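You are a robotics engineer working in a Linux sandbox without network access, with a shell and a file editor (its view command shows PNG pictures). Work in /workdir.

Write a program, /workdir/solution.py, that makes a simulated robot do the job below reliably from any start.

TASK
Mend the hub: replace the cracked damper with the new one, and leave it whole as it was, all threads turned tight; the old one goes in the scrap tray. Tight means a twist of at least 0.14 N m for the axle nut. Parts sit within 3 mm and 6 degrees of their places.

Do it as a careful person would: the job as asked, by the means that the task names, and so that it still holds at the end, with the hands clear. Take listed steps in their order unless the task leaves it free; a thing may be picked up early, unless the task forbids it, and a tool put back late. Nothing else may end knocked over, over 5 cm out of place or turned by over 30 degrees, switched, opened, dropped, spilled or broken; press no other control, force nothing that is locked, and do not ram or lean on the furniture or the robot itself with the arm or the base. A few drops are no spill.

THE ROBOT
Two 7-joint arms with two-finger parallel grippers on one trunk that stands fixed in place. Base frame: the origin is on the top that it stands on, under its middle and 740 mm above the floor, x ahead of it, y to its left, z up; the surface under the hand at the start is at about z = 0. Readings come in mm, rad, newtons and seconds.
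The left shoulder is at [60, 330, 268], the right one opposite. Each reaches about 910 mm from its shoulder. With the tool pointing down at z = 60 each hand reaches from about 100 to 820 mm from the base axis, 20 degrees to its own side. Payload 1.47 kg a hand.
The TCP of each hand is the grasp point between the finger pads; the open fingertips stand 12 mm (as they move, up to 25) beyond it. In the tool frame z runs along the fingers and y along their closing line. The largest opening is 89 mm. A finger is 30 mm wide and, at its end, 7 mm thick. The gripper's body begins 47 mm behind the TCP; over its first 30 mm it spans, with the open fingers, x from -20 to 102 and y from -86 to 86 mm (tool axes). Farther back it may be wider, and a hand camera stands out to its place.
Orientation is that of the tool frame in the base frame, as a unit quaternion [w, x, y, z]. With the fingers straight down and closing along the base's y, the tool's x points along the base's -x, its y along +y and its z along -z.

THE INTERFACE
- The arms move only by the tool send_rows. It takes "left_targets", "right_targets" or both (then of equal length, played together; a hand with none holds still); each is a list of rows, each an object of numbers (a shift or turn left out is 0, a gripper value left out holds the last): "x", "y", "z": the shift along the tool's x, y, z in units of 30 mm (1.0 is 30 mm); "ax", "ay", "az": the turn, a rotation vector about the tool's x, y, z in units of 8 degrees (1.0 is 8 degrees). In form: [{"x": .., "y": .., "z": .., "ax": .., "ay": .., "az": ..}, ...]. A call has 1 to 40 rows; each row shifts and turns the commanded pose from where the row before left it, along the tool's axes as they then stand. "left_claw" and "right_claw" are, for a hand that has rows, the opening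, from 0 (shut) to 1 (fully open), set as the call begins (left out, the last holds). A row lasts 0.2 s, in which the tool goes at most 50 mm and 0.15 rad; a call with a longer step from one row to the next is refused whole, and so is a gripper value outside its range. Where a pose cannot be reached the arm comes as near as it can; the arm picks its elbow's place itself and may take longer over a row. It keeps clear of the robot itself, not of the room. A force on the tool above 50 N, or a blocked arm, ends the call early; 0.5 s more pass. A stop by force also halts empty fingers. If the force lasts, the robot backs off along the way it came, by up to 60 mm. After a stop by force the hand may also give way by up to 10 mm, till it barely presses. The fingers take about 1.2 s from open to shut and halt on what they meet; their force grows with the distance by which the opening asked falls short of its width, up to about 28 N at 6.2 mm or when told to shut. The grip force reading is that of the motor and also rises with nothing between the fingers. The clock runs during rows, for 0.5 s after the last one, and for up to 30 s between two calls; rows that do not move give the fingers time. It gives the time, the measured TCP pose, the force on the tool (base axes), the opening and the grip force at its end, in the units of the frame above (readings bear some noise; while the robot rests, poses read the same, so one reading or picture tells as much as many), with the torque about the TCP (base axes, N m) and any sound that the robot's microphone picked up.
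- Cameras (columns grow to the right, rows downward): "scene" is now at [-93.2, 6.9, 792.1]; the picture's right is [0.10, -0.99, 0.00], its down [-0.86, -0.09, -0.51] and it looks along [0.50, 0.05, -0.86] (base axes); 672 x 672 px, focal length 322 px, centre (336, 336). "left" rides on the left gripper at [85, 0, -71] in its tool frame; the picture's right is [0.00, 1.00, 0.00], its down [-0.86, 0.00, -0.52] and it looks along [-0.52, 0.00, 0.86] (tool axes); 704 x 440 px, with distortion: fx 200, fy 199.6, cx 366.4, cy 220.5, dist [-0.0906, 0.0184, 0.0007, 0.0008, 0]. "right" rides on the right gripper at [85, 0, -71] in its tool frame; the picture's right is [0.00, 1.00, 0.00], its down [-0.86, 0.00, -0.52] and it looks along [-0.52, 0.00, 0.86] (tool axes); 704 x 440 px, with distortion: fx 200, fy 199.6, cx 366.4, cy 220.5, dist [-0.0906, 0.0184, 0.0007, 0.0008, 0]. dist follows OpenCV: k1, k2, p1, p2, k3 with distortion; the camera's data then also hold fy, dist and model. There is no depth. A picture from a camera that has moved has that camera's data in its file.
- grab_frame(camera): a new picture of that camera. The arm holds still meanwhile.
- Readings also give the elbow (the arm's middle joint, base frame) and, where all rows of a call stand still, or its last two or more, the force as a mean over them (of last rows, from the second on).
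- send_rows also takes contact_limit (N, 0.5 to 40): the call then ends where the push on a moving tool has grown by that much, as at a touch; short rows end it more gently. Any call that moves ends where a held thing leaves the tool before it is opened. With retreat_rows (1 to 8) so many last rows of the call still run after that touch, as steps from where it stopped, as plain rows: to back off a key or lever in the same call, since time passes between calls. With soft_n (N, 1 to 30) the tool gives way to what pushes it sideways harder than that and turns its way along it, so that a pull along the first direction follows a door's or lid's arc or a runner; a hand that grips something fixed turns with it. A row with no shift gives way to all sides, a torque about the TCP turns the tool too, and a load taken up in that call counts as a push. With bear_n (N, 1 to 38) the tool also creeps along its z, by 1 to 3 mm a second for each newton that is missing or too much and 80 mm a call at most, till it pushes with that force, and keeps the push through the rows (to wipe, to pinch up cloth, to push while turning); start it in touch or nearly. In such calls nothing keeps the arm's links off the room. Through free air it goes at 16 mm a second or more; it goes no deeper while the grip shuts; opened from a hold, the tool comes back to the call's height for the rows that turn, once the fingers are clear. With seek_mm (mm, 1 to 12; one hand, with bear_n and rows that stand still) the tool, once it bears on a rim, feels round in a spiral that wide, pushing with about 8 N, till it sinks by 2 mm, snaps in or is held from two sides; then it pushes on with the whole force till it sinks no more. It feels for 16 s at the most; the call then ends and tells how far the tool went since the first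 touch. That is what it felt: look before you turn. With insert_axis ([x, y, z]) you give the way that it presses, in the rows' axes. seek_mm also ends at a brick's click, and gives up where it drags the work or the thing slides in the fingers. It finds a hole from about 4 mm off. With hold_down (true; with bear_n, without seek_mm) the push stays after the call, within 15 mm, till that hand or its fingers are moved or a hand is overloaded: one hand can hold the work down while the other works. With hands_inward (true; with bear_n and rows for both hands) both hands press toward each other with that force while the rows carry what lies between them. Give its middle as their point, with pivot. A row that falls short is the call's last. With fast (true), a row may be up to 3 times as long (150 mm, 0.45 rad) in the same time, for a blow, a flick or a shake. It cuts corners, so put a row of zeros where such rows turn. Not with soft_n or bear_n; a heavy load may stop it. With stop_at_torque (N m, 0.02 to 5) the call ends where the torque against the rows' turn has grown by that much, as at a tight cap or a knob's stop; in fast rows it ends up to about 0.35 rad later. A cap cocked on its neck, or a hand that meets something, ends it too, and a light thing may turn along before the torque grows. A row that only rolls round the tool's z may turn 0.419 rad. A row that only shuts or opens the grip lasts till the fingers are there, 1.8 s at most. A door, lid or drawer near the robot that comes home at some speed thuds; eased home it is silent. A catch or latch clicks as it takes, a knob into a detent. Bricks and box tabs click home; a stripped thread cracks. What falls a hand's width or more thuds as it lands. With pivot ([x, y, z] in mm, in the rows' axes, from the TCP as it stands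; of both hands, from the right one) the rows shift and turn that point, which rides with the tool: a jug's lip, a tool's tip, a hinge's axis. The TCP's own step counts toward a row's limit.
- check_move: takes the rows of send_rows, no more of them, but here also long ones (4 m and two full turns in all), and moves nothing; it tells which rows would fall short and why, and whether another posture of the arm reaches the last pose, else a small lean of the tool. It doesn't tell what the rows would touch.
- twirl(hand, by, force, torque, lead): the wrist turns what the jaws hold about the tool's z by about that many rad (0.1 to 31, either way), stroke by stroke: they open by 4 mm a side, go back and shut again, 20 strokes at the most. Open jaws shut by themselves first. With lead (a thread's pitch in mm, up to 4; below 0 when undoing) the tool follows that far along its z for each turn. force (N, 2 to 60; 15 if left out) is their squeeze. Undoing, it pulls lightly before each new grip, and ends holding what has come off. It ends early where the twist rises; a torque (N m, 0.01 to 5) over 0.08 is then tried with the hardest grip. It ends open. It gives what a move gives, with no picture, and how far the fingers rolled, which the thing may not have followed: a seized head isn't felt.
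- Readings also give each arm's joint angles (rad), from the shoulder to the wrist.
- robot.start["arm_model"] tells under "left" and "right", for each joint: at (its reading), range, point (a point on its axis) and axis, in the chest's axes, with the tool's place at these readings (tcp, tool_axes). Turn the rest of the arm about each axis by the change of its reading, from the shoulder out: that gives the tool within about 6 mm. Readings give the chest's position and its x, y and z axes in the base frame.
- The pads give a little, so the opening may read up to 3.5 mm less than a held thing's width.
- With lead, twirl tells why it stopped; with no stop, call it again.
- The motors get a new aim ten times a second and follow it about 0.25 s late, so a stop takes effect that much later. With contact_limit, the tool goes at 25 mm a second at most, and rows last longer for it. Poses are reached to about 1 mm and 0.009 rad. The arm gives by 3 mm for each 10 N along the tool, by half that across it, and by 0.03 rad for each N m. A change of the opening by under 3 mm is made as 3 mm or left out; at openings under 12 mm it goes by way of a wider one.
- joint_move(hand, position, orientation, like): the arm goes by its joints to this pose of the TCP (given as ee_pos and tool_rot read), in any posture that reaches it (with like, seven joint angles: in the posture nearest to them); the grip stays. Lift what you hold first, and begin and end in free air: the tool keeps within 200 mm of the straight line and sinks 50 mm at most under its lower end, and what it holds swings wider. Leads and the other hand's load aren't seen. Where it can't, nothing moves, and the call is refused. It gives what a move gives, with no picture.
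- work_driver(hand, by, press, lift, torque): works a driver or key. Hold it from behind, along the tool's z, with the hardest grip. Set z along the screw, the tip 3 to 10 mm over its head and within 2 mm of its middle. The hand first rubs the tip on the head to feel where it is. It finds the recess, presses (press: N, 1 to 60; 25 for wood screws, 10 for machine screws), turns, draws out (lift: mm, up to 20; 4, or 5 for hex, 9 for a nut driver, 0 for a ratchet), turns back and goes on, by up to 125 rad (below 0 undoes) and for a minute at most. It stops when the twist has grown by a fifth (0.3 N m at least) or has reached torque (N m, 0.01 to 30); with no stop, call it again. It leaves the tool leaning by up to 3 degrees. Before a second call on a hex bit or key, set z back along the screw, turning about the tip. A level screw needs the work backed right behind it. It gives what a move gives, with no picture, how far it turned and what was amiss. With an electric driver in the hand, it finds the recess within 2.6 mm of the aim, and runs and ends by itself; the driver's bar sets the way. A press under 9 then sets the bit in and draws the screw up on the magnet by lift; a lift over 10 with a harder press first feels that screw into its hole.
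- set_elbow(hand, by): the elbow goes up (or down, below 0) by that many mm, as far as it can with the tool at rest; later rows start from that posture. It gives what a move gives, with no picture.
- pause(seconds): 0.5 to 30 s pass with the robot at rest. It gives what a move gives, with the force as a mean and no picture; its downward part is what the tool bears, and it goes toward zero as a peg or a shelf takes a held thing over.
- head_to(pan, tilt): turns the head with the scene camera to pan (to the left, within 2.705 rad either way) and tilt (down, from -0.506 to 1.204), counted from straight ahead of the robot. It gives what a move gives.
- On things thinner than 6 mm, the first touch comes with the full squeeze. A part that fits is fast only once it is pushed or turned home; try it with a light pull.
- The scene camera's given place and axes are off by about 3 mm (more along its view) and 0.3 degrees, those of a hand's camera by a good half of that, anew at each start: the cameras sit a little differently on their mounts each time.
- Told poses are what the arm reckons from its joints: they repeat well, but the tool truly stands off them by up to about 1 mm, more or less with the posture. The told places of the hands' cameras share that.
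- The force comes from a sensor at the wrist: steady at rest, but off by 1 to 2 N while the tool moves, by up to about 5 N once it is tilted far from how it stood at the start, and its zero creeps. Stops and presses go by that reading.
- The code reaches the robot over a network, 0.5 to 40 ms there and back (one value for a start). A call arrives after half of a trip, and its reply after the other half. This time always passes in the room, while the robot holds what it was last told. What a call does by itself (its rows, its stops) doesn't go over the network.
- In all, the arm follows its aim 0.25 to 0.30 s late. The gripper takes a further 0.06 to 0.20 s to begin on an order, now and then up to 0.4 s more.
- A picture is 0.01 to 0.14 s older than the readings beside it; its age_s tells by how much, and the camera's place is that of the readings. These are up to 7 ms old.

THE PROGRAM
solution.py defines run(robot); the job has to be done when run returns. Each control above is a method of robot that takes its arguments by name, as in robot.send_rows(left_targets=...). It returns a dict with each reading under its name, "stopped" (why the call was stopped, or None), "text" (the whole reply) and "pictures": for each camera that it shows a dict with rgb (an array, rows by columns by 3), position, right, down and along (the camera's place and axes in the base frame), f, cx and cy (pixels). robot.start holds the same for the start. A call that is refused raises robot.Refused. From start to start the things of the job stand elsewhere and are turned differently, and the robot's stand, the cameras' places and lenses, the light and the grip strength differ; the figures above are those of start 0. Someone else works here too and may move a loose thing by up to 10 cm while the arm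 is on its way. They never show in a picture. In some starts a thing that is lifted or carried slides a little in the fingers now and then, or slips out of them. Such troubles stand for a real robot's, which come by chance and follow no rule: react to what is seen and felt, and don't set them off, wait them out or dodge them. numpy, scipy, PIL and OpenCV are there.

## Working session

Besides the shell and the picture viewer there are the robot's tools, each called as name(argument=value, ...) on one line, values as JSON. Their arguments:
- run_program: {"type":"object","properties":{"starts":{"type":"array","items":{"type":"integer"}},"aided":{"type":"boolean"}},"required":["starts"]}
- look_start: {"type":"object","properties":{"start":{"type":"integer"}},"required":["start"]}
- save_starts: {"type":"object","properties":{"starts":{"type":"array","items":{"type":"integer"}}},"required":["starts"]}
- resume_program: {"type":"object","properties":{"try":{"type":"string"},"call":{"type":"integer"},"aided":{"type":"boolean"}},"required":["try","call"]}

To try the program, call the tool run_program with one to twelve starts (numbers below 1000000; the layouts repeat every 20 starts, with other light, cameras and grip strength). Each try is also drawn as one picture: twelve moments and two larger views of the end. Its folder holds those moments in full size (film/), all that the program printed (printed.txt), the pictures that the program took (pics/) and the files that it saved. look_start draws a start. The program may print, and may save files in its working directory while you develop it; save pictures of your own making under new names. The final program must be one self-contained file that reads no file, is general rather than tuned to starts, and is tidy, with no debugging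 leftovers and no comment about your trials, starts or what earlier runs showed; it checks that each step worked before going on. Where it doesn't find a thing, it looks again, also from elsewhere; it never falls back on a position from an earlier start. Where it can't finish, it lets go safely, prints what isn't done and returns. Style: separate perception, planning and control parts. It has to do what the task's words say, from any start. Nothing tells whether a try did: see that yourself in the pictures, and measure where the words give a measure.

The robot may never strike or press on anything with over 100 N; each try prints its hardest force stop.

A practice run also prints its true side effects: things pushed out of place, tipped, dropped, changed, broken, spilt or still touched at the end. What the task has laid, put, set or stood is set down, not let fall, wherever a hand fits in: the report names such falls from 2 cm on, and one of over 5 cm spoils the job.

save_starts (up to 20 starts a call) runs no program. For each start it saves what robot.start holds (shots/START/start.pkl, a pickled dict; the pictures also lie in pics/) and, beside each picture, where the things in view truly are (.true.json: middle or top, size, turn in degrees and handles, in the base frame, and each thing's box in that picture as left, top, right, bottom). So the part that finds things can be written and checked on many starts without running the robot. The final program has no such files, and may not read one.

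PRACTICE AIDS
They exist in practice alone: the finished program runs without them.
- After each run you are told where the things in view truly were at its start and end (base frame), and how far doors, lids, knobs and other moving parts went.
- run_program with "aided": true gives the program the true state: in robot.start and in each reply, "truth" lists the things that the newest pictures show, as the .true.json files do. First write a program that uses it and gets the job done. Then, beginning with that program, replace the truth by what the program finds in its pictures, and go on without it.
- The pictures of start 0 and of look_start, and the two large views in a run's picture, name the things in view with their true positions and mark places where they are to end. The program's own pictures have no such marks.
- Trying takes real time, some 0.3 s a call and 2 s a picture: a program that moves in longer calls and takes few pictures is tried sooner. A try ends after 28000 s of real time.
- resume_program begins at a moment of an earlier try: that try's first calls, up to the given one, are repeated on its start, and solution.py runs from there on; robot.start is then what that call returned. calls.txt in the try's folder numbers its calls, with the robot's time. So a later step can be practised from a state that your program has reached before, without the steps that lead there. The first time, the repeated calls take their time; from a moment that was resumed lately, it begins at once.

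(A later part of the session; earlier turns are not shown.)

```bash
cd /workdir && wc -l src/*.py && cat src/10_geometry.py src/20_parts.py
```

```text
  168 src/10_geometry.py
  185 src/20_parts.py
  379 src/30_vision.py
  242 src/40_planning.py
  154 src/50_control.py
  369 src/60_job.py
 1497 total
"""Mend the hub: take it apart, swap the cracked damper for the new one, and build it up again.

Lengths are in mm and forces in N. Angles are in degrees unless a name says otherwise.
A pose is a 4 x 4 matrix. The file has four parts: models, perception, planning and control.
"""
import math
from contextlib import suppress
from copy import copy
from dataclasses import dataclass, replace
from functools import lru_cache, partial
from itertools import islice

import cv2
import numpy as np
from scipy.ndimage import maximum_filter
from scipy.spatial import ConvexHull
from scipy.spatial.transform import Rotation


# ======================================================================================
# Models: frames, and the shapes of the parts
# ======================================================================================

def turn(axis, degrees):
    return small_move(degrees * np.eye(6)[3 + "xyz".index(axis)])


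def shift(x=0.0, y=0.0, z=0.0):
    pose = np.eye(4)
    pose[:3, 3] = x, y, z
    return pose


def upright(x, y, z, yaw=0.0):
    return shift(x, y, z) @ turn("z", yaw)


def raised(pose, height):
    return shift(z=height) @ pose


def backed(tool, distance):
    """A tool pose drawn back along its fingers."""
    return tool @ shift(z=-distance)


def spun(pose, angle):
    """A pose turned about the vertical through its origin."""
    return shift(*pose[:3, 3]) @ turn("z", angle) @ shift(*-pose[:3, 3]) @ pose


def small_move(step):
    """The pose made of a shift step[:3] and a rotation vector step[3:]."""
    pose = shift(*step[:3])
    pose[:3, :3] = cv2.Rodrigues(np.radians(np.asarray(step[3:], float)))[0]
    return pose


def step_between(start, goal):
    """The step that small_move turns into the way from start to goal."""
    way = inverse(start) @ goal
    return np.r_[way[:3, 3], np.degrees(Rotation.from_matrix(way[:3, :3]).as_rotvec())]


def apply(pose, points):
    return np.asarray(points, float) @ pose[:3, :3].T + pose[:3, 3]


def inverse(pose):
    return np.linalg.inv(pose)


def heading(pose):
    """The turn about the vertical of a pose whose z points more or less up or down."""
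    up = math.copysign(1.0, pose[2, 2])
    return math.degrees(math.atan2(pose[1, 0] - up * pose[0, 1], pose[0, 0] + up * pose[1, 1]))


def tilt(pose):
    return math.degrees(math.acos(np.clip(pose[2, 2], -1.0, 1.0)))


def wrap(angle, period=360.0):
    return (angle + period / 2) % period - period / 2


def apart(a, b):
    """The level distance between two poses."""
    return float(np.linalg.norm(a[:2, 3] - b[:2, 3]))


def ring(radius, z, count=32, centre=(0.0, 0.0), phase=0.0):
    angles = np.radians(phase) + np.arange(count) * 2 * np.pi / count
    return np.c_[centre[0] + radius * np.cos(angles), centre[1] + radius * np.sin(angles), np.full(count, z)]


def prism(radius, low, high, **options):
    return np.vstack([ring(radius, low, **options), ring(radius, high, **options)])


def block(xs, ys, zs):
    return np.stack(np.meshgrid(xs, ys, zs, indexing="ij"), axis=-1).reshape(-1, 3).astype(float)


class Shape:
    """A rigid thing as convex solids, with closed outlines marked on its level faces.

    Edges are kept as sample points with their direction and the normals of the two faces
    that meet there. Plain solids hide edges but show none of their own.
    """

    def __init__(self, solids=(), marks=(), plain=(), spacing=1.5):
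        self.hulls = [ConvexHull(points) for points in [*solids, *plain]]
        self.planes = [np.unique(hull.equations.round(5), axis=0) for hull in self.hulls]
        self.corners = np.vstack([hull.points for hull in self.hulls])
        self.centres = np.array([hull.points.mean(axis=0) for hull in self.hulls])
        self.radii = np.array([np.linalg.norm(hull.points - hull.points.mean(axis=0), axis=1).max() for hull in self.hulls])
        edges = []
        for hull in self.hulls[:len(solids)]:
            normals = hull.equations[:, :3]
            for face, neighbours in enumerate(hull.neighbors):
                for k, other in enumerate(neighbours):
                    if other > face and normals[face] @ normals[other] < 0.9999:
                        a, b = hull.points[np.delete(hull.simplices[face], k)]
                        edges.append((a, b, normals[face], normals[other], normals[face] @ normals[other] < 0.8))
        for outline, facing in marks:
            normal = np.array([0.0, 0.0, facing])
            edges += [(a, b, normal, normal, True) for a, b in zip(outline, np.roll(outline, -1, axis=0))]
        samples = []
        for a, b, first, second, sharp in edges:
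            length = np.linalg.norm(b - a)
            count = max(1, round(length / spacing))
            samples += [[*(a + (b - a) * (i + 0.5) / count), *((b - a) / length), *first, *second, sharp]
                        for i in range(count)]
        samples = np.array(samples, float).reshape(-1, 13)
        points, _, first, second = np.split(samples[:, :12], 4, axis=1)
        flush = self.holds(points + 0.2 * (first - second)) | self.holds(points + 0.2 * (second - first))
        samples = samples[~flush | self.holds(points + 0.2 * (first + second)) | (first == second).all(axis=1)]
        self.points, self.tangents, self.first, self.second = np.split(samples[:, :12], 4, axis=1)
        self.sharp = samples[:, 12] > 0

    def holds(self, points, depth=0.0):
        return np.any([(points @ planes[:, :3].T + planes[:, 3]).max(axis=1) < -depth for planes in self.planes], axis=0)

    def hides(self, eye, points, margin):
        """Which points lie behind this shape, grown by margin, as seen from eye (all in its frame)."""
        hidden, sight, centres = np.zeros(len(points), bool), points - eye, self.centres - eye
        along, square = centres @ sight.T, (sight * sight).sum(axis=1)
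        share = np.clip(along / square, 0, 1)
        near = (centres * centres).sum(axis=1)[:, None] - share * (2 * along - share * square) < (self.radii[:, None] + 2) ** 2
        for index in np.flatnonzero(near.any(axis=1)):
            planes, rays = self.planes[index], near[index] & ~hidden
            slope = planes[:, :3] @ sight[rays].T + 1e-9
            crossing = (margin - planes[:, :3] @ eye - planes[:, 3])[:, None] / slope
            hidden[rays] = np.where(slope < 0, crossing, 0.0).max(axis=0) < np.where(slope > 0, crossing, 1.0).min(axis=0)
        return hidden

    def edges(self, pose, eye, screens=()):
        """The points and directions (own frame) of the edges seen from eye past (shape, pose) screens."""
        local_eye = apply(inverse(pose), eye)
        sight = local_eye - self.points
        first, second = (sight * self.first).sum(1) > 0, (sight * self.second).sum(1) > 0
        keep = np.flatnonzero((first != second) | (first & self.sharp))
        keep = keep[~self.hides(local_eye, self.points[keep], -0.25)]
        for shape, place in screens:
            into = inverse(place)
            keep = keep[~shape.hides(apply(into, eye), apply(into @ pose, self.points[keep]), 0.8)]
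        return self.points[keep], self.tangents[keep]


SPROCKET_TOP = 38.7
LEVEL, UPSIDE_DOWN = np.eye(4), turn("x", 180)


def polar(radius, angle):
    return radius * math.cos(math.radians(angle)), radius * math.sin(math.radians(angle))


def bore(radius, height):
    return [(ring(radius, height, 24), 1), (ring(radius, 0.0, 24), -1)]


def carrier_shape(whole=True):
    """The sprocket with its boss, or the round boss alone."""
    top = SPROCKET_TOP
    boss = np.vstack([ring(23.85, top, 64), ring(23.2, 53.0, 64)])
    rings = [(ring(radius, 55.0, count), 1) for radius, count in ((18.3, 48), (10.9, 32), (6.3, 20))]
    if not whole:
        return Shape([boss], rings)
    teeth = [(*polar(radius, 10 * tooth + angle), top) for tooth in range(36)
             for angle, radius in ((-1.5, 69.4), (1.5, 69.4), (4.3, 76.0), (5.7, 76.0))]
    holes = [(ring(6.45, top, 12, polar(56.9, angle)), 1) for angle in range(0, 360, 45)]
    bolts = [prism(6.2, top, top + 5.5, count=6, centre=polar(40.4, angle)) for angle in range(45, 360, 90)]
    return Shape([boss, *bolts], [(np.array(teeth), 1), *holes, *rings],
                 [prism(76.0, top - 5, top), prism(56.0, 0.0, top), prism(18.3, top, 55.0)], spacing=2.5)


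def damper_shape():
    """Two rubber blocks and the bridge that joins them. The origin lies 40 mm out from the axle, along x."""
    def layer(side, z, inset):
        outer, inner, gap, slot = 57.0 - inset, 26.7 + inset, 5.8 + inset, 2.6 + inset / 2
        arc = np.linspace(math.asin(slot / outer), math.pi / 4 - math.asin(gap / outer), 5)
        ends = (math.asin(slot / inner), math.pi / 4 - math.asin(gap / inner))
        return [(radius * math.cos(angle) - 40, side * radius * math.sin(angle), z)
                for radius, angles in ((outer, arc), (inner, ends)) for angle in angles]

    blocks = [np.array([point for z, inset in ((0, 2.0), (5, 0), (22, 0), (24, 0.8)) for point in layer(side, z, inset)])
              for side in (1, -1)]
    return Shape([*blocks, block((-6.1, 9.5), (-3.0, 3.0), (16, 24))])


def tray_shape():
    walls = [block((-70, 70), (side * 46, side * 50), (0, 28)) for side in (1, -1)]
    walls += [block((side * 66, side * 70), (-46, 46), (0, 28)) for side in (1, -1)]
    return Shape([*walls, block((-66, 66), (-46, 46), (0, 4))], spacing=4.0)


FULL_OPENING, CAMERA = 89.0, (85.0, 0.0, -71.0)
SLACK = 12.0


def finger_reach(width):
    """How far the fingertips stand beyond the TCP at this opening."""
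    return math.sqrt(60.0 ** 2 - ((width - 14) / 2) ** 2) - 34.8


def hand_down(x, y, z, direction):
    """The tool pose with the fingers straight down and the camera standing out in this direction."""
    return upright(x, y, z, direction) @ turn("x", 180)


def finger_points(width, side, profile):
    """Corners of one finger in the tool frame, from (back from the tip, out from the pad) pairs."""
    return np.array([(x, side * (width / 2 + out), finger_reach(width) - back)
                     for back, out in profile for x in (-15, 0, 15)])


def hand_shape(width):
    """What of the hand stands in its own camera's way."""
    profiles = (((0, 0), (0, 7), (18, 11), (48, 0), (48, 11)), ((42, 0), (40, 17), (80, 42), (90, 0)))
    fingers = [finger_points(width, side, profile) for side in (1, -1) for profile in profiles]
    return Shape(plain=[*fingers, block((-40, 15), (-58, 58), (-120, -44))])


@lru_cache(maxsize=64)
def hand_points(width):
    """Points on the outside of fingers, body, camera and wrist, in the tool frame."""
    profile = ((0, 0), (0, 7), (18, 11), (30, 11), (42, 18), (55, 25), (68, 35), (85, 42))
    return np.vstack([finger_points(width, 1, profile), finger_points(width, -1, profile),
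                      block((-22, 0, 22), np.linspace(-45, 45, 7), (-47,)),
                      block((-40, 40), (-40, -20, 0, 20, 40), (-80,)),
                      block(np.linspace(30, 104, 7), (-16, 0, 16), (-68,)),
                      *(ring(50, -back, 8) for back in range(120, 300, 40))])


@dataclass(frozen=True, eq=False)
class Grip:
    """A way to hold a part."""
    tool: np.ndarray              # the tool's pose in the part's frame
    width: float
    opening: float                # with which the fingers come in
    drawback: float = 0.0
    slack: float = 0.0            # how far above its place the part may be let go, for the fingertips' sake


def pinches(width, opening, tips, directions, x=0.0, **options):
    """Grips from above, with the fingertips at the given height in the part's frame."""
    return tuple(Grip(hand_down(x, 0, tips + finger_reach(width), direction), width, opening, **options)
                 for direction in directions)


def pinches_round(width, opening, frames, depths):
    """Grips that close along the y of a frame and come from all round it, the tips so deep past its origin."""
    ways = [frame @ turn("y", angle) @ turn("z", flip) for frame in frames for angle in range(0, 360, 15) for flip in (0, 180)]
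    return tuple(Grip(way @ shift(aside, 0, depth - finger_reach(width)), width, opening,
                      1 + (max(depths) - depth) / 5 + abs(aside) / 20, slack=SLACK)
                 for way in ways for depth in depths for aside in (-7, 0, 7))


def diameters(height, angles):
    return [upright(0, 0, height, angle) for angle in angles]


@dataclass(frozen=True, eq=False)
class Part:
    """A thing on the bench. Its origin is the middle of its underside."""
    name: str
    shape: Shape
    colour: str
    period: float                 # the turn after which it looks the same; 0 if it is round
    seat: float = 0.0             # the height of its underside on the whole hub
    grips: tuple = ()             # the grips with which it can be fitted
    spare_grips: tuple = ()       # further grips, for where it lies awkwardly
    attitudes: tuple = (LEVEL,)   # the ways in which it can rest, from upright to the farthest from that
    weight: float = 0.0

    @property
    def height(self):
        return float(self.shape.corners[:, 2].max())

    @property
    def radius(self):
        return float(np.linalg.norm(self.shape.corners[:, :2], axis=1).max())

    def middle(self, pose):
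        return apply(pose, (0.0, 0.0, self.height / 2))

    def leanings(self):
        """Attitudes some 30 degrees apart that cover the ways in which it may lean."""
        slopes = range(0, round(max(60, *map(tilt, self.attitudes))) + 1, 30)
        counts = [max(1, round(math.sin(math.radians(slope)) * self.period / 30)) for slope in slopes]
        return [turn("y", slope) @ turn("z", self.period * k / count) for slope, count in zip(slopes, counts) for k in range(count)]

    def resting(self, attitude):
        """Its pose when it lies on the level z = 0 in this attitude, its middle over the origin."""
        return shift(*-self.middle(attitude)[:2], -apply(attitude, self.shape.corners)[:, 2].min()) @ attitude


ALL_ROUND = range(0, 360, 30)
NUT = Part("axle nut", Shape([prism(10.95, 1.8, 13, count=6), prism(12.2, 0, 1.8)], bore(5.9, 13), spacing=1.2),
           "brass", 60, 167.5, pinches(19.0, 36, 2.5, range(0, 360, 60)),
           pinches_round(19.0, 36, diameters(6.5, (0, 60, 120)), (0, 2.5, 5))
           + pinches_round(21.5, 36, diameters(6.5, (90,)), (0, 2.5, 5)),
           (LEVEL, turn("x", 90), turn("y", 90), UPSIDE_DOWN))
WASHER = Part("washer", Shape([prism(13.95, 0, 2.5, count=48)], bore(6.7, 2.5), spacing=1.2), "brass", 0, 165.0,
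              pinches(28.0, 40, -4.0, ALL_ROUND) + pinches(28.0, 35, -0.5, ALL_ROUND, drawback=2.0))
COLLAR = Part("collar", Shape([prism(10.9, 0, 18, count=40)], bore(6.8, 18), spacing=1.2),
              "steel", 0, 147.0, pinches(22.0, 38, 4.0, ALL_ROUND),
              pinches_round(22.0, 36, diameters(9, range(0, 180, 30)), (0, 3, 6)), (LEVEL, turn("y", 90)))
CARRIER = Part("sprocket carrier", carrier_shape(), "steel", 90, 92.0, pinches(47.5, 64, 40.5, range(0, 360, 90)),
               weight=6.8)
NEW_DAMPER = Part("new damper", damper_shape(), "black", 360, 88.0, pinches(70.0, 81, 16.0, (0, 180), x=14.0),
                  pinches_round(70.0, 84, [shift(4, 0, 12)], (-3, 3, 9))
                  + pinches_round(34.0, 50, [upright(0, 0, 12, 90)], (-4, 2, 8))
                  + pinches_round(24.0, 40, [shift(2, 0, 12) @ turn("x", 90)], (0, 10)),
                  (LEVEL, turn("y", 90), turn("y", -90), turn("x", 90) @ turn("z", 45), turn("x", -90) @ turn("z", -45),
                   UPSIDE_DOWN))
OLD_DAMPER = replace(NEW_DAMPER, name="cracked damper", colour="tan")
TRAY = Part("scrap tray", tray_shape(), "red", 180)
REST = Part("washer rest", Shape([block((-25, 25), (-3, 3), (0, 7))]), "tan", 180)
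BOSS = carrier_shape(whole=False)

# The hub on its block, and the board. Their frame lies on the bench under the axle, with x away from the robot.
BOARD_TOP, BLOCK_TOP, RIM_TOP, AXLE_TOP = 12.0, 34.5, 103.0, 184.0
BOARD_X, BOARD_Y = (-82.0, 218.0), (-400.0, 400.0)
REST_PLACE = shift(48, -332, BOARD_TOP)
TRAY_FLOOR = 4.0
THREAD_PITCH, THREAD_START = 1.25, 174.5
POCKETS = [upright(0, 0, NEW_DAMPER.seat, angle) @ shift(40) for angle in range(45, 360, 90)]
HUB = Shape([block((-79.7, 79.7), (-79.7, 79.7), (BOARD_TOP, BLOCK_TOP))],
            [(ring(radius, z, 64), 1) for radius, z in ((74.1, 86.8), (25.5, 107.0), (15.9, 107.0))],
            [prism(74, BLOCK_TOP, 86.7), prism(63.5, 86.7, RIM_TOP), prism(25.4, RIM_TOP, 106.9),
             prism(6.0, RIM_TOP, AXLE_TOP, count=12)], spacing=2.5)
```

```bash
cd /workdir && cat src/30_vision.py
```

```text
# ======================================================================================
# Perception
# ======================================================================================

GOOD_MATCH, FAIR_MATCH = 0.42, 0.3


def edge_tensor(image):
    """For each pixel the edge energy, and its two parts by doubled direction."""
    across, down = (cv2.Scharr(image, -1, dx, 1 - dx) / 32 for dx in (1, 0))
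    xx, yy, xy = (across * across).sum(2), (down * down).sum(2), (across * down).sum(2)
    return np.dstack([xx + yy, xx - yy, 2 * xy])


class View:
    """A picture with its camera, and the edge strength in it by direction."""

    def __init__(self, picture, bias=np.eye(4), mount=np.eye(4), screens=(), cast=(0.0, 0.0)):
        self.rgb = np.asarray(picture["rgb"])[:, :, :3].astype(np.float32)
        left, _, right = np.linalg.svd(np.column_stack([picture[k] for k in ("right", "down", "along")]))
        self.told = shift(*picture["position"])
        self.told[:3, :3] = left @ right
        self.pose = bias @ self.told @ mount
        self.focal = np.array([picture["f"], picture.get("fy", picture["f"])], float)
        self.middle = np.array([picture["cx"], picture["cy"]], float) - 0.5
        self.distortion = np.array(picture.get("dist", np.zeros(5)), float)
        self.screens, self.cast = list(screens), cast
        self.tone = cv2.GaussianBlur(np.sqrt(self.rgb + 4.0), (0, 0), 0.7)
        self.tensor = edge_tensor(self.tone)
        self.grain = float(np.median(self.tensor[..., 0]))
        self.open = np.pad(np.ones(np.subtract(self.rgb.shape[:2], 6), np.float32), 3)

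    @property
    def eye(self):
        return self.pose[:3, 3]

    def project(self, points, pose=None):
        pose = self.pose if pose is None else pose
        seen = (np.asarray(points, float) - pose[:3, 3]) @ pose[:3, :3]
        depth = np.maximum(seen[..., 2], 1e-3)
        x, y = np.clip(seen[..., 0] / depth, -4, 4), np.clip(seen[..., 1] / depth, -4, 4)
        k1, k2, p1, p2, k3 = self.distortion
        r2 = x * x + y * y
        gain = 1 + r2 * (k1 + r2 * (k2 + r2 * k3))
        bent = np.stack([x * gain + 2 * p1 * x * y + p2 * (r2 + 2 * x * x),
                         y * gain + p1 * (r2 + 2 * y * y) + 2 * p2 * x * y], axis=-1)
        return bent * self.focal + self.middle

    def inside(self, pixels, border=3):
        height, width = self.rgb.shape[:2]
        return ((pixels > border) & (pixels < (width - 1 - border, height - 1 - border))).all(axis=-1)

    def outline(self, shape, pose, screens=()):
        """The visible edge points of a shape (own frame), their pixels and their normals in the picture."""
        points, tangents = shape.edges(pose, self.eye, [*self.screens, *screens])
        pixels = self.project(apply(pose, points))
        along = self.project(apply(pose, points + 0.2 * tangents)) - pixels
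        length = np.linalg.norm(along, axis=1)
        keep = self.inside(pixels) & (length > 0.3 * np.median(length) if len(length) else True)
        normals = along[keep, ::-1] * (1, -1) / length[keep, None]
        return points[keep], pixels[keep], normals

    def without(self, things):
        """A copy in which the edges of known things are blanked out."""
        view, drawn = copy(self), np.zeros_like(self.open)
        for shape, pose in things:
            others = [thing for thing in things if thing[1] is not pose]
            _, pixels, normals = self.outline(shape, pose, others)
            for a, b in zip(*(np.round(pixels + step * normals[:, ::-1] * (1, -1)).astype(int).tolist() for step in (-1.5, 1.5))):
                cv2.line(drawn, a, b, 1.0, 2)
        view.open = self.open * (1 - drawn)
        view.tensor = self.tensor * view.open[..., None]
        return view


def sample(image, pixels):
    """Bilinear samples of an image at a rows x columns x 2 array of pixels."""
    pixels = pixels.astype(np.float32)
    return cv2.remap(image, pixels[..., 0], pixels[..., 1], cv2.INTER_LINEAR)


def agreement(view, pixels, normals):
    """From -1 to 1: how clearly an edge with the given normal runs through each pixel."""
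    total, even, odd = np.moveaxis(sample(view.tensor, pixels), -1, 0)
    nx, ny = normals[..., 0], normals[..., 1]
    return (even * (nx * nx - ny * ny) + odd * 2 * nx * ny) / (total + 4 * view.grain + 0.01)


def match(view, shape, pose, screens=()):
    """How well a shape at a pose explains the picture's edges; less where little of it is in view."""
    _, pixels, normals = view.outline(shape, pose, screens)
    if len(pixels) < 15:
        return 0.0
    share = len(pixels) / len(shape.edges(pose, view.eye)[0])
    return float(agreement(view, pixels[None], normals).mean()) * min(1.0, math.sqrt(share / 0.4))


def nearest_edges(view, pixels, normals, reach):
    """For each pixel the distance along its normal to the likeliest edge, and a weight for it."""
    steps = np.linspace(-reach - 1, reach + 1, 41)
    line = pixels[:, None] + normals[:, None] * steps[None, :, None]
    total, even, odd = np.moveaxis(sample(view.tensor, line), -1, 0)
    nx, ny = normals[:, :1], normals[:, 1:]
    strength = np.sqrt(np.maximum(total + even * (nx * nx - ny * ny) + odd * 2 * nx * ny, 0) / 2)
    peak = np.zeros_like(strength)
    peak[:, 1:-1] = (strength[:, 1:-1] >= strength[:, :-2]) & (strength[:, 1:-1] > strength[:, 2:])
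    merit = peak * np.maximum(agreement(view, line, normals[:, None]), 0) * np.sqrt(strength)
    best = (merit * np.exp(-(steps / reach) ** 2)).argmax(axis=1)
    crest = np.maximum(strength - 0.6 * strength[np.arange(len(best)), best, None], 0)
    crest *= np.abs(steps - steps[best, None]) < 1.3
    distance = (crest * steps).sum(1) / (crest.sum(1) + 1e-9)
    found = pixels + normals * distance[:, None]
    weight = np.maximum(agreement(view, found[None], normals)[0], 0) * (merit.max(axis=1) > 0)
    return distance, weight


def refine(scene, spread, reaches=(4.0, 3.0, 2.0, 1.5, 1.5)):
    """Fit numbers, each expected within its spread of 0, so that the scene's edges meet the pictures'.

    scene(numbers) lists (view, camera pose, shape, shape pose, screens). Returns the numbers.
    """
    spread = np.asarray(spread, float)
    numbers = np.zeros(len(spread))
    for reach in reaches:
        ties = []
        for view, camera, shape, pose, screens in scene(numbers):
            view.pose = camera
            points, pixels, normals = view.outline(shape, pose, screens)
            distance, weight = nearest_edges(view, pixels, normals, reach) if len(points) else (np.zeros(0),) * 2
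            ties.append((points, normals, (pixels * normals).sum(1) + distance, weight))

        def misses(trial):
            return np.concatenate([(view.project(apply(pose, points), camera) * normals).sum(1) - goal
                                   for (view, camera, _, pose, _), (points, normals, goal, _)
                                   in zip(scene(trial), ties)])

        trust = np.concatenate([tie[3] for tie in ties])
        miss = misses(numbers)
        slopes = np.column_stack([(misses(numbers + 0.01 * unit) - miss) / 0.01 for unit in np.eye(len(spread))])
        step = np.zeros(len(spread))
        for _ in range(4):
            weight = trust / (1 + ((miss + slopes @ step) / (0.35 * reach)) ** 2)
            step = -np.linalg.solve(slopes.T @ (slopes * weight[:, None]) + np.diag(spread ** -2.0),
                                    slopes.T @ (miss * weight) + numbers / spread ** 2)
        numbers = numbers + step
    return numbers


def fit(views, shape, pose, screens=(), spread=(4, 4, 0.3, 0.01, 0.01, 6), **options):
    """The pose near the given one that suits the views best. spread: how far it may shift and turn, in base axes."""
    cameras = [view.pose for view in views]

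    def moved(step):
        return shift(*pose[:3, 3]) @ small_move(step) @ shift(*-pose[:3, 3]) @ pose

    return moved(refine(lambda step: [(view, camera, shape, moved(step), screens)
                                      for view, camera in zip(views, cameras)], spread, **options))


class Overhead:
    """A picture redrawn as seen from straight above, on a level square round a point."""

    def __init__(self, view, middle, half, size, detail):
        self.eye, self.middle = view.eye, middle
        self.cell = max(0.9 * np.linalg.norm(view.eye - middle) / view.focal[0], size / detail)
        self.rim = math.ceil(1.7 * size / self.cell)
        self.span = self.rim + math.ceil(half / self.cell)
        steps = np.arange(-self.span, self.span + 1) * self.cell
        pixels = view.project(middle + block(steps, steps, [0]).reshape(len(steps), -1, 3).swapaxes(0, 1))
        tensor = edge_tensor(sample(view.tone, pixels))
        slopes = tensor[..., 1:] / (tensor[..., :1] + 6 * view.grain + 0.02) * sample(view.open, pixels)[..., None]
        self.planes = cv2.split(cv2.GaussianBlur(slopes.astype(np.float32), (0, 0), 0.8))

    def cells(self, points):
        """Where points show, counted from the middle."""
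        sight = points - self.eye
        return (self.eye[:2] + sight[..., :2] * (self.middle[2] - self.eye[2]) / sight[..., 2:] - self.middle[:2]) / self.cell

    def scores(self, shape, pose):
        """How well the shape's outline suits the picture when it is slid to each cell."""
        points, tangents = shape.edges(pose, self.eye)
        places = self.cells(apply(pose, points))
        along = self.cells(apply(pose, points + 0.2 * tangents)) - places
        doubled, length = 2 * np.arctan2(along[:, 0], -along[:, 1]), np.linalg.norm(along, axis=1)
        column, row = np.clip(np.round(places).astype(int).T + self.rim, 0, 2 * self.rim)
        kernels = np.zeros((2, 2 * self.rim + 1, 2 * self.rim + 1), np.float32)
        for kernel, weights in zip(kernels, (np.cos(doubled), np.sin(doubled))):
            np.add.at(kernel, (row, column), weights * length / length.sum())
        return sum(cv2.filter2D(plane, -1, kernel) for plane, kernel in zip(self.planes, kernels))


def sightings(views, shape, poses, half, rise, detail):
    """Scores and poses where the views show a shape in one of the poses, shifted by up to half across and rise up."""
    seen = apply(poses[0], shape.edges(poses[0], views[0].eye)[0])
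    middle = np.r_[np.mean([apply(pose, shape.corners.mean(axis=0)) for pose in poses], axis=0)[:2], np.median(seen[:, 2])]
    size = np.linalg.norm(seen - middle, axis=1).max()
    plans = [Overhead(view, middle, half + rise, size, detail) for view in views]
    cell = min(plan.cell for plan in plans)
    across, up = (np.arange(-round(far / step), round(far / step) + 1) * step for far, step in ((half, cell), (rise, 2 * cell)))
    shifts = block(across, across, up).reshape(len(across), -1, 3)
    lookups = [plan.cells(middle + shifts) + plan.span for plan in plans]
    scores = np.array([np.mean([sample(plan.scores(shape, pose), lookup) for plan, lookup in zip(plans, lookups)], axis=0)
                       for pose in poses])
    best = scores.max(axis=0)
    return [(best[row, column], shift(*shifts[row, column]) @ poses[scores[:, row, column].argmax()])
            for row, column in np.argwhere((best >= maximum_filter(best, (7, 7 * len(up)))) & (best > 0.12))]


def likeliest(found, count):
    return [pose for _, pose in sorted(found, key=lambda entry: -entry[0])[:count]]


def guesses(view, shape, poses, half, detail=35):
    """Sightings within half of the given poses. Wide fields are cut into tiles, as the slant of view changes."""
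    tiles = math.ceil(half / (45 if detail > 20 else 60))
    offsets = (2 * np.arange(tiles) + 1 - tiles) * half / tiles
    return [entry for offset in block(offsets, offsets, [0]) if view.inside(view.project(poses[0][:3, 3] + offset), -20)
            for entry in sightings([view], shape, [shift(*offset) @ pose for pose in poses], half / tiles, 0, detail)]


def possible(view, part, found, things, count):
    """The likeliest of some sightings that neither stick in known things nor lie behind them."""
    def seen(pose):
        return (len(view.outline(part.shape, pose, things)[0]) > 0.35 * len(part.shape.edges(pose, view.eye)[0])
                and not clashes(part, pose, things))

    return list(islice(filter(seen, likeliest(found, 200)), count))


def colours_on(view, shape, pose, screens):
    points = view.outline(shape, pose, screens)[0]
    return sample(view.rgb, view.project(apply(pose, 0.8 * points + 0.2 * shape.corners.mean(axis=0)))[None])[0]


def tint(view, shape, pose, screens=()):
    """The logarithms of red over green and of green over blue on a thing, less the camera's cast."""
    colours = np.log(colours_on(view, shape, pose, screens) + 3.0)
    return np.median(colours[:, :2] - colours[:, 1:], axis=0) - view.cast


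def has_colour(view, part, pose, screens=()):
    """Whether the thing at a pose has the part's colour. Brass may be bleached by glare."""
    red, yellow = tint(view, part.shape, pose, screens)
    glare = (colours_on(view, part.shape, pose, screens).max(axis=1) > 225).mean() > 0.25
    return {"red": red > 0.45, "brass": yellow > (0.03 if glare else 0.25), "tan": 0.14 < red + yellow < 0.65,
            "black": red + yellow < 0.14, "steel": red + yellow < 0.4}[part.colour]


def merit(views, part, pose, screens):
    """How well views bear out a part at a pose; 0 if what lies there has another colour."""
    scores = [match(view, part.shape, pose, screens) for view in views]
    best = views[np.argmax(scores)]
    return float(np.mean(scores)) if max(scores) > 0 and has_colour(best, part, pose, screens) else 0.0


def best_of(views, part, poses, screens, least):
    """Of some poses the one that the views bear out best, or None if they bear out none."""
    score, pose = max([(merit(views, part, pose, screens), pose) for pose in poses], key=lambda entry: entry[0], default=(0, None))
    return pose if score > least else None


def clashes(part, pose, things):
    """Whether a part at this pose would stick in one of the things."""
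    points = apply(pose, part.shape.points[::4])
    return any(shape.holds(apply(inverse(place), points), 2.0).mean() > 0.2 for shape, place in things)


def looks(part, pose, step):
    """A pose turned about the vertical in steps, through all the different looks that this gives the part."""
    period = part.period if abs(pose[2, 2]) > 0.99 else 360
    middle = shift(*part.middle(pose))
    return [middle @ turn("z", angle) @ inverse(middle) @ pose for angle in np.arange(0, period, step)] if period else [pose]


def sought(part):
    """The shape to slide over a picture: of the carrier only its round boss."""
    return BOSS if part is CARRIER else part.shape


def settle(views, part, seed, screens, **options):
    """A part's pose, fitted from a sighting."""
    if part is CARRIER:
        boss = fit(views, BOSS, seed, screens, **options)
        seed = max((boss @ turn("z", angle) for angle in np.arange(-45, 45, 1.5)),
                   key=lambda pose: sum(match(view, CARRIER.shape, pose, screens) for view in views))
    return fit(views, part.shape, seed, screens, **options)


def find(view, part, centre, half, screens=(), count=4):
    """The pose of a part that lies like centre and within half of it, or None if the view shows none."""
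    found = guesses(view, sought(part), looks(part, centre, 90 if part is CARRIER else min(18, 230 / part.radius)), half)
    seeds = [centre, *possible(view, part, found, screens, count)]
    return best_of([view], part, [settle([view], part, seed, screens) for seed in seeds], screens, GOOD_MATCH)


def suspects(view, part, fields, things):
    """Where a view may show a fallen part, the likeliest first. A field is a level pose, its half width and attitudes."""
    view, seeds = view.without(things), []
    for centre, half, attitudes in fields:
        found = [entry for attitude in attitudes
                 for entry in guesses(view, sought(part), looks(part, centre @ part.resting(attitude), coarse_step(part)), half, 16)]
        seeds += possible(view, part, found, things, 3 + half // 40)
    poses = [settle([view], part, seed, things, spread=(4, 4, 2, 4, 4, 6), reaches=(5, 4, 3, 2, 1.5)) for seed in seeds]
    rated = [(merit([view], part, pose, things), pose) for pose in poses]
    return likeliest([entry for entry in rated if entry[0] > GOOD_MATCH], 6)


def coarse_step(part):
    return 90 if part is CARRIER else min(24, 550 / part.radius)


def locate(views, part, suspect, things):
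    """The pose of a part that lies or leans in any way near a suspect, from close views; None if they show none."""
    views, middle = [view.without(things) for view in views], part.middle(suspect)

    def best(attitudes, give, favour):
        found = []
        for attitude in attitudes:
            poses = looks(part, shift(*middle - part.middle(attitude)) @ attitude, coarse_step(part))
            found += sorted(sightings(views, sought(part), poses, 25, 20, 16), key=lambda entry: -entry[0])[:1]
        poses = [settle(views, part, seed, things, spread=(3, 3, 3, give, give, 6), reaches=(7, 6, 5, 4, 3, 2, 1.5))
                 for seed in likeliest([entry for entry in found if not clashes(part, entry[1], things)], 6)]
        return [(merit(views, part, pose, things) + favour, pose) for pose in poses if not clashes(part, pose, things)]

    rated = best(part.attitudes, 0.01, 0.03) + best(part.leanings(), 10, 0.0)
    return next(iter(likeliest([entry for entry in rated if entry[0] > 0.47], 1)), None)


def confirm(view, part, seat, screens):
    """The pose of a part that its seat holds in place, or None if the view does not show it there."""
    turns = range(-30, 30, 10) if part is NUT else [0]
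    spread = (0.1, 0.1, 0.1, 0.01, 0.01, 6 if part is NUT else 0.3)
    poses = [fit([view], part.shape, seat @ turn("z", angle), screens, spread) for angle in turns]
    return best_of([view], part, poses, screens, FAIR_MATCH)


def calibrate(views, carrier, screens):
    """From views of the sprocket all round: the camera's error on its mount, and the sprocket's pose."""
    def scene(numbers):
        return [(view, shift(*numbers[10 + 3 * i:13 + 3 * i]) @ view.told @ small_move(numbers[:6]),
                 CARRIER.shape, carrier @ upright(*numbers[6:10]), screens) for i, view in enumerate(views)]

    numbers = refine(scene, [2, 2, 2, 0.2, 0.2, 0.2, 5, 5, 0.3, 2] + [0.1] * 3 * len(views), (5, 4, 3, 2, 1.5, 1.5))
    return small_move(numbers[:6]), carrier @ upright(*numbers[6:10])


def held_pose(view, part, tool, held, screens):
    """A part's pose in the tool frame, from where it was held last. It may have slid or swung in the fingers."""
    expected = tool @ held
    firm = fit([view], part.shape, expected, screens, (1.0, 1.0, 0.1, 0.1, 0.1, 0.7))
    seeds = [raised(expected, -slide) for slide in (-4, 0, 3, 6, 9, 12)]
    seeds += [tool @ shift(*held[:3, 3]) @ turn("y", swing) @ shift(*-held[:3, 3]) @ held for swing in (-24, -12, 12, 24)]
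    loose = max((fit([view], part.shape, seed, screens, (1.5, 1.5, 3, 4, 4, 1.5)) for seed in seeds),
                key=lambda pose: match(view, part.shape, pose, screens))
    step = step_between(firm, loose)
    moved = abs(step[2]) > 2.2 or np.linalg.norm(step[3:5]) > 5
    pose = loose if moved and match(view, part.shape, loose, screens) > match(view, part.shape, firm, screens) + 0.03 else firm
    return inverse(tool) @ pose if match(view, part.shape, pose, screens) > FAIR_MATCH else None


def hub_pose(view, hub, covered, screens):
    """The hub's pose near the given one, or None. When it is covered, its sprocket stands in for it."""
    shape, height = (CARRIER.shape, CARRIER.seat) if covered else (HUB, 0.0)
    pose = fit([view], shape, raised(hub, height), screens, (3, 3, 0.1, 0.01, 0.01, 2))
    if match(view, shape, pose, screens) < GOOD_MATCH:
        seeds = likeliest(guesses(view, shape, [spun(raised(hub, height), angle) for angle in (0, -3, 3)], 25), 1)
        pose = fit([view], shape, (*seeds, pose)[0], screens, (3, 3, 0.1, 0.01, 0.01, 2))
    if match(view, shape, pose, screens) < GOOD_MATCH:
        return None
    return upright(*pose[:2, 3], 0.0, heading(hub if covered else pose))


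def cracked_pocket(view, hub):
    """The pocket (hub frame) whose damper is tan and not black, or None if none stands out."""
    warmth = [tint(view, NEW_DAMPER.shape, hub @ pocket, [(HUB, hub)]).sum() for pocket in POCKETS]
    order = np.argsort(warmth)
    return POCKETS[order[-1]] if warmth[order[-1]] - warmth[order[-2]] > 0.2 else None
```

```bash
cd /workdir && cat src/40_planning.py
```

```text
# ======================================================================================
# Planning
# ======================================================================================

NEAREST, FARTHEST, MOST_TWIST, MOST_LEAN, WRIST = 140.0, 705.0, 165.0, 64.0, 250.0
TOUCH = 1.5                       # fingertips that feel their way down may be planned this far into a surface
PARKING = {NUT: (160, -45), COLLAR: (160, 15), CARRIER: (55, -185)}
SPARE_ROOM = ((140, -130), (150, 60), (130, 150))


class Obstacle:
    """All the room under some points: their level outline, up to the highest of them."""

    def __init__(self, points, passable=True):
        self.sides = ConvexHull(points[:, :2]).equations
        self.top = float(points[:, 2].max())
        self.passable = passable

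    def distances(self, points):
        return (points[:, :2] @ self.sides[:, :2].T + self.sides[:, 2]).max(axis=1)

    def gap(self, points):
        """The room left by the points. Height counts fourfold, as the hand feels its way down."""
        return float(np.maximum(self.distances(points), 4 * (points[:, 2] - self.top)).min())


class Bench:
    """What is known of the bench: where the hub stands, and where each thing was last seen."""

    def __init__(self, hub, shoulders):
        self.board = self.hub = hub
        self.places = {part: self.seat(part) for part in (NUT, WASHER, COLLAR, CARRIER)}
        self.places[REST] = hub @ REST_PLACE
        self.missing = {TRAY: hub @ shift(70, 280), NEW_DAMPER: hub @ shift(20, 170)}
        self.disturbed = set()
        self.full_pockets = list(POCKETS)
        around = (block(BOARD_X, BOARD_Y, (BOARD_TOP,)), block((-900, 900), (-900, 900), (0,)),
                  block((BOARD_X[1] + 10, 500), (-500, 0), (270,)), block((-150, 300), (BOARD_Y[1] + 20, 700), (150,)))
        self.surroundings = [Obstacle(apply(hub, points)) for points in around]
        self.surroundings += [Obstacle(ring(radius, top, centre=centre), passable=False) for centre, radius, top
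                              in [((10, 0), 55, 600), *((shoulder[:2], 63, 330) for shoulder in shoulders)]]

    def seat(self, part):
        return raised(self.hub, part.seat)

    def on_axle(self, pose):
        return apart(pose, self.hub) < 5 and CARRIER.seat - 5 < pose[2, 3] < AXLE_TOP and pose[2, 2] > 0

    def in_pocket(self, pose):
        steps = [np.abs(step_between(self.hub @ pocket, pose)) for pocket in POCKETS]
        return any(step[:3].max() < 3.5 and step[3:].max() < 6 for step in steps)

    def seated(self, pose):
        return self.on_axle(pose) or self.in_pocket(pose)

    @property
    def covered(self):
        return CARRIER in self.places and np.abs(step_between(self.seat(CARRIER), self.places[CARRIER])[:3]).max() < 3

    def move_hub(self, hub):
        self.places.update({part: hub @ inverse(self.hub) @ pose for part, pose in self.places.items() if self.seated(pose)})
        self.hub = hub

    def note(self, part, pose):
        self.places[part] = shift(*(self.hub - pose)[:2, 3]) @ pose if self.on_axle(pose) else pose
        self.missing.pop(part, None)

    def last_seen(self, part):
        return self.places.get(part, self.missing.get(part))

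    def lose(self, part, near):
        self.places.pop(part, None)
        self.missing[part] = near

    def disturb(self, part):
        """Notes that a part may now lie in any way."""
        self.lose(part, self.last_seen(part))
        self.disturbed.add(part)

    def landings(self, part, near):
        """Where a part that was lost near a place may lie: level poses, each with its half width and the attitudes."""
        below = shift(*near[:2, 3], BOARD_TOP)
        top = raised(self.hub, CARRIER.seat + SPROCKET_TOP if self.covered else RIM_TOP + 6)
        return [(below, 230, part.attitudes), (below, 110, part.leanings()), (raised(self.hub, BLOCK_TOP), 90, part.attitudes),
                (top, 60, part.leanings()), (self.seat(part), 45 if part.period == 360 else 10, [LEVEL])]

    def things(self, without=()):
        """The shape and pose of the hub and of all that lies on and around it."""
        things = [] if HUB in without else [(HUB, self.hub)]
        things += [(NEW_DAMPER.shape, self.hub @ pocket) for pocket in self.full_pockets]
        return things + [(part.shape, pose) for part, pose in self.places.items() if part not in without]

    def obstacles(self, without=()):
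        return self.surroundings + [Obstacle(apply(pose, hull.points))
                                    for shape, pose in self.things(without) for hull in shape.hulls]

    def free_spot(self, part, wish, room=25.0):
        """The place on the board nearest to wish (board frame) with that much room round the part."""
        edge = part.radius + 10
        spots = block(*(np.arange(low + edge, high - edge, 5) for low, high in (BOARD_X, BOARD_Y)), (BOARD_TOP,))
        gaps = np.min([obstacle.distances(apply(self.board, spots))
                       for obstacle in self.obstacles([part]) if obstacle.top > BOARD_TOP + 1], axis=0)
        cost = np.linalg.norm(spots[:, :2] - wish, axis=1) + 30 * np.maximum(part.radius + room - gaps, 0)
        return self.board @ shift(*spots[cost.argmin()])

    def clearance(self, part, pose):
        """How far a part has to rise to come free of a place."""
        if self.on_axle(pose):
            return AXLE_TOP - pose[2, 3]
        return 25.0 if apply(pose, part.shape.corners)[:, 2].min() > BOARD_TOP + 2 else 5.0


def all_round(pose, step=30):
    """The pose turned about the vertical in steps."""
    return [spun(pose, angle) for angle in range(0, 360, step)]


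def gap_between(part, first, second):
    """How far a part has moved or turned from one pose to the other, in mm."""
    turned = abs(wrap(step_between(first, second)[5], part.period)) if part.period else 0.0
    return max(float(np.linalg.norm(part.middle(first) - part.middle(second))), math.radians(turned) * min(part.radius, 30) / 2)


def bearing(shoulder, pose):
    return math.degrees(math.atan2(pose[1, 3] - shoulder[1], pose[0, 3] - shoulder[0]))


def awkwardness(shoulder, tool, widths, obstacles):
    """How tight a tool pose is for the arm and among the obstacles; infinite if it cannot be had."""
    wrist, lean = backed(tool, WRIST), 180 - tilt(tool)
    reach = float(np.linalg.norm(wrist[:2, 3] - shoulder[:2]))
    twist = abs(wrap(heading(tool) - bearing(shoulder, wrist)))
    margins = [(FARTHEST - reach) / 4, (reach - NEAREST) / 4, (MOST_TWIST - twist) / 2, 2 * (MOST_LEAN - lean)]
    if min(margins) <= 0:
        return math.inf
    points = apply(tool, np.vstack([hand_points(width) for width in widths]))
    for obstacle in obstacles:
        margins.append(obstacle.gap(points))
        if margins[-1] <= 0:
            return math.inf
    return float(np.exp(-np.array(margins) / 6).sum()) + twist / 3000 + reach / 5000 + lean / 100


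@dataclass
class Plan:
    """Which hand takes a part with which grip, and a function that lists where the part may go."""
    hand: "Hand"
    grip: Grip
    goals: callable
    cost: float


def easiest_goal(hand, grip, tool, held, goals, obstacles):
    """The cost and pose of the easiest goal for a part that is held like this by a hand now at tool."""
    def cost(goal):
        end = raised(goal, TOUCH + grip.slack) @ inverse(held)
        return (awkwardness(hand.shoulder, end, (grip.width, grip.opening), obstacles)
                + abs(wrap(heading(end) - heading(tool))) / 3000)

    return min(((cost(goal), goal) for goal in goals), key=lambda entry: entry[0])


def plan_carry(hands, grips, start, goals, obstacles):
    """The easiest plan by which to take a part from start to one of the poses that goals() lists, or None."""
    beginnings = [(grip.drawback + awkwardness(hand.shoulder, raised(start, TOUCH) @ grip.tool, (grip.width, grip.opening), obstacles),
                   hand, grip) for hand in hands for grip in grips]
    best, poses = Plan(None, None, goals, math.inf), goals()
    for first, hand, grip in sorted(beginnings, key=lambda entry: entry[0]):
        if first < best.cost:
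            cost = first + easiest_goal(hand, grip, start @ grip.tool, inverse(grip.tool), poses, obstacles)[0]
            best = min(best, Plan(hand, grip, goals, cost), key=lambda plan: plan.cost)
    return best if best.hand else None


def spare_places(bench, part, attitude):
    """A function that lists poses in this attitude on free parts of the board."""
    return lambda: [bench.free_spot(part, wish) @ pose for wish in SPARE_ROOM for pose in all_round(part.resting(attitude))]


def plan_relay(hands, bench, part):
    """A plan that moves an awkwardly lying part to a free place, as nearly upright as one grip can turn it."""
    start = bench.places[part]
    now = np.argmin([abs(tilt(attitude) - tilt(start)) - attitude[2, :3] @ start[2, :3] for attitude in part.attitudes])
    plans = (plan_carry(hands, part.grips + part.spare_grips, start, spare_places(bench, part, attitude), bench.obstacles([part]))
             for attitude in part.attitudes[:now + 1])
    return next(filter(None, plans), None)


def viewpoint(hands, target, height, back, obstacles):
    """The easiest hand and tool pose that look down on a place, from higher up if need be."""
    views = [(hand, hand_down(*target[:2, 3], height + extra, direction) @ shift(-back - extra), extra)
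             for hand in hands for direction in ALL_ROUND for extra in (0, 70, 140)]
    return min(views, key=lambda view: view[2] + awkwardness(view[0].shoulder, view[1], [FULL_OPENING], obstacles))[:2]


def close_viewpoints(hands, bench, part, pose):
    """A hand, and three tool poses in which its camera has a clear and close view of a part from different sides."""
    middle, obstacles = part.middle(pose), bench.obstacles()
    lowest = apply(pose, part.shape.corners)[:, 2].max() + 40 + part.radius / 2

    def clear(tool):
        return not any(shape.hides(apply(inverse(place) @ tool, CAMERA), apply(inverse(place), [middle + (0, 0, 10)]), 0).any()
                       for shape, place in bench.things() if not bench.on_axle(pose))

    tools = [(extra / 60, hand_down(*middle[:2], lowest + extra, direction)) for direction in ALL_ROUND for extra in (0, 40, 80, 130, 190)]
    tools = [(cost + 20 * (not clear(tool)), tool) for cost, tool in tools]
    choices = []
    for hand in hands:
        rated, chosen = [(cost + awkwardness(hand.shoulder, tool, [FULL_OPENING], obstacles), tool) for cost, tool in tools], []
        for _ in range(3):
            chosen.append(min(rated, key=lambda entry: entry[0]))
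            rated = [(cost + 4 * max(tool[:2, 0] @ chosen[-1][1][:2, 0] + 0.3, 0) ** 2, tool) for cost, tool in rated]
        choices.append((sum(cost for cost, _ in chosen), hand, [tool for cost, tool in chosen if cost < math.inf]))
    return min(choices, key=lambda entry: entry[0])[1:]


def route(hand, goal, points, obstacles):
    """Legs of tool poses up, across and down to the goal that keep the points (tool frame) over the obstacles.

    The hand turns the way round that keeps its last joint within its range.
    """
    start = hand.aim
    swing = wrap(bearing(hand.shoulder, backed(goal, WRIST)) - bearing(hand.shoulder, backed(start, WRIST)))
    spin = wrap(hand.twist + heading(goal) - heading(start) - swing) - hand.twist + swing
    leans = [step_between(hand_down(*pose[:3, 3], heading(pose)), pose) for pose in (start, goal)]

    def between(share, height):
        return (hand_down(*(start[:2, 3] + share * (goal[:2, 3] - start[:2, 3])), height, heading(start) + share * spin)
                @ small_move((1 - share) * leans[0] + share * leans[1]))

    swept = np.vstack([apply(between(share, 0.0), points) for share in np.linspace(0, 1, 25)])
    height = BOARD_TOP + 25 - swept[:, 2].min()
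    for obstacle in obstacles:
        near = obstacle.distances(swept) < 15
        if obstacle.passable and near.any():
            height = max(height, obstacle.top + 15 - swept[near, 2].min())
    last = max(goal[2, 3], height)
    first = max(start[2, 3], last)
    shares = np.linspace(0, 1, math.ceil(max(abs(spin) / 150, np.linalg.norm(leans) / 20)) + 2)[1:]
    return [between(0, first)], [between(share, first + share * (last - first)) for share in shares], [goal]
```

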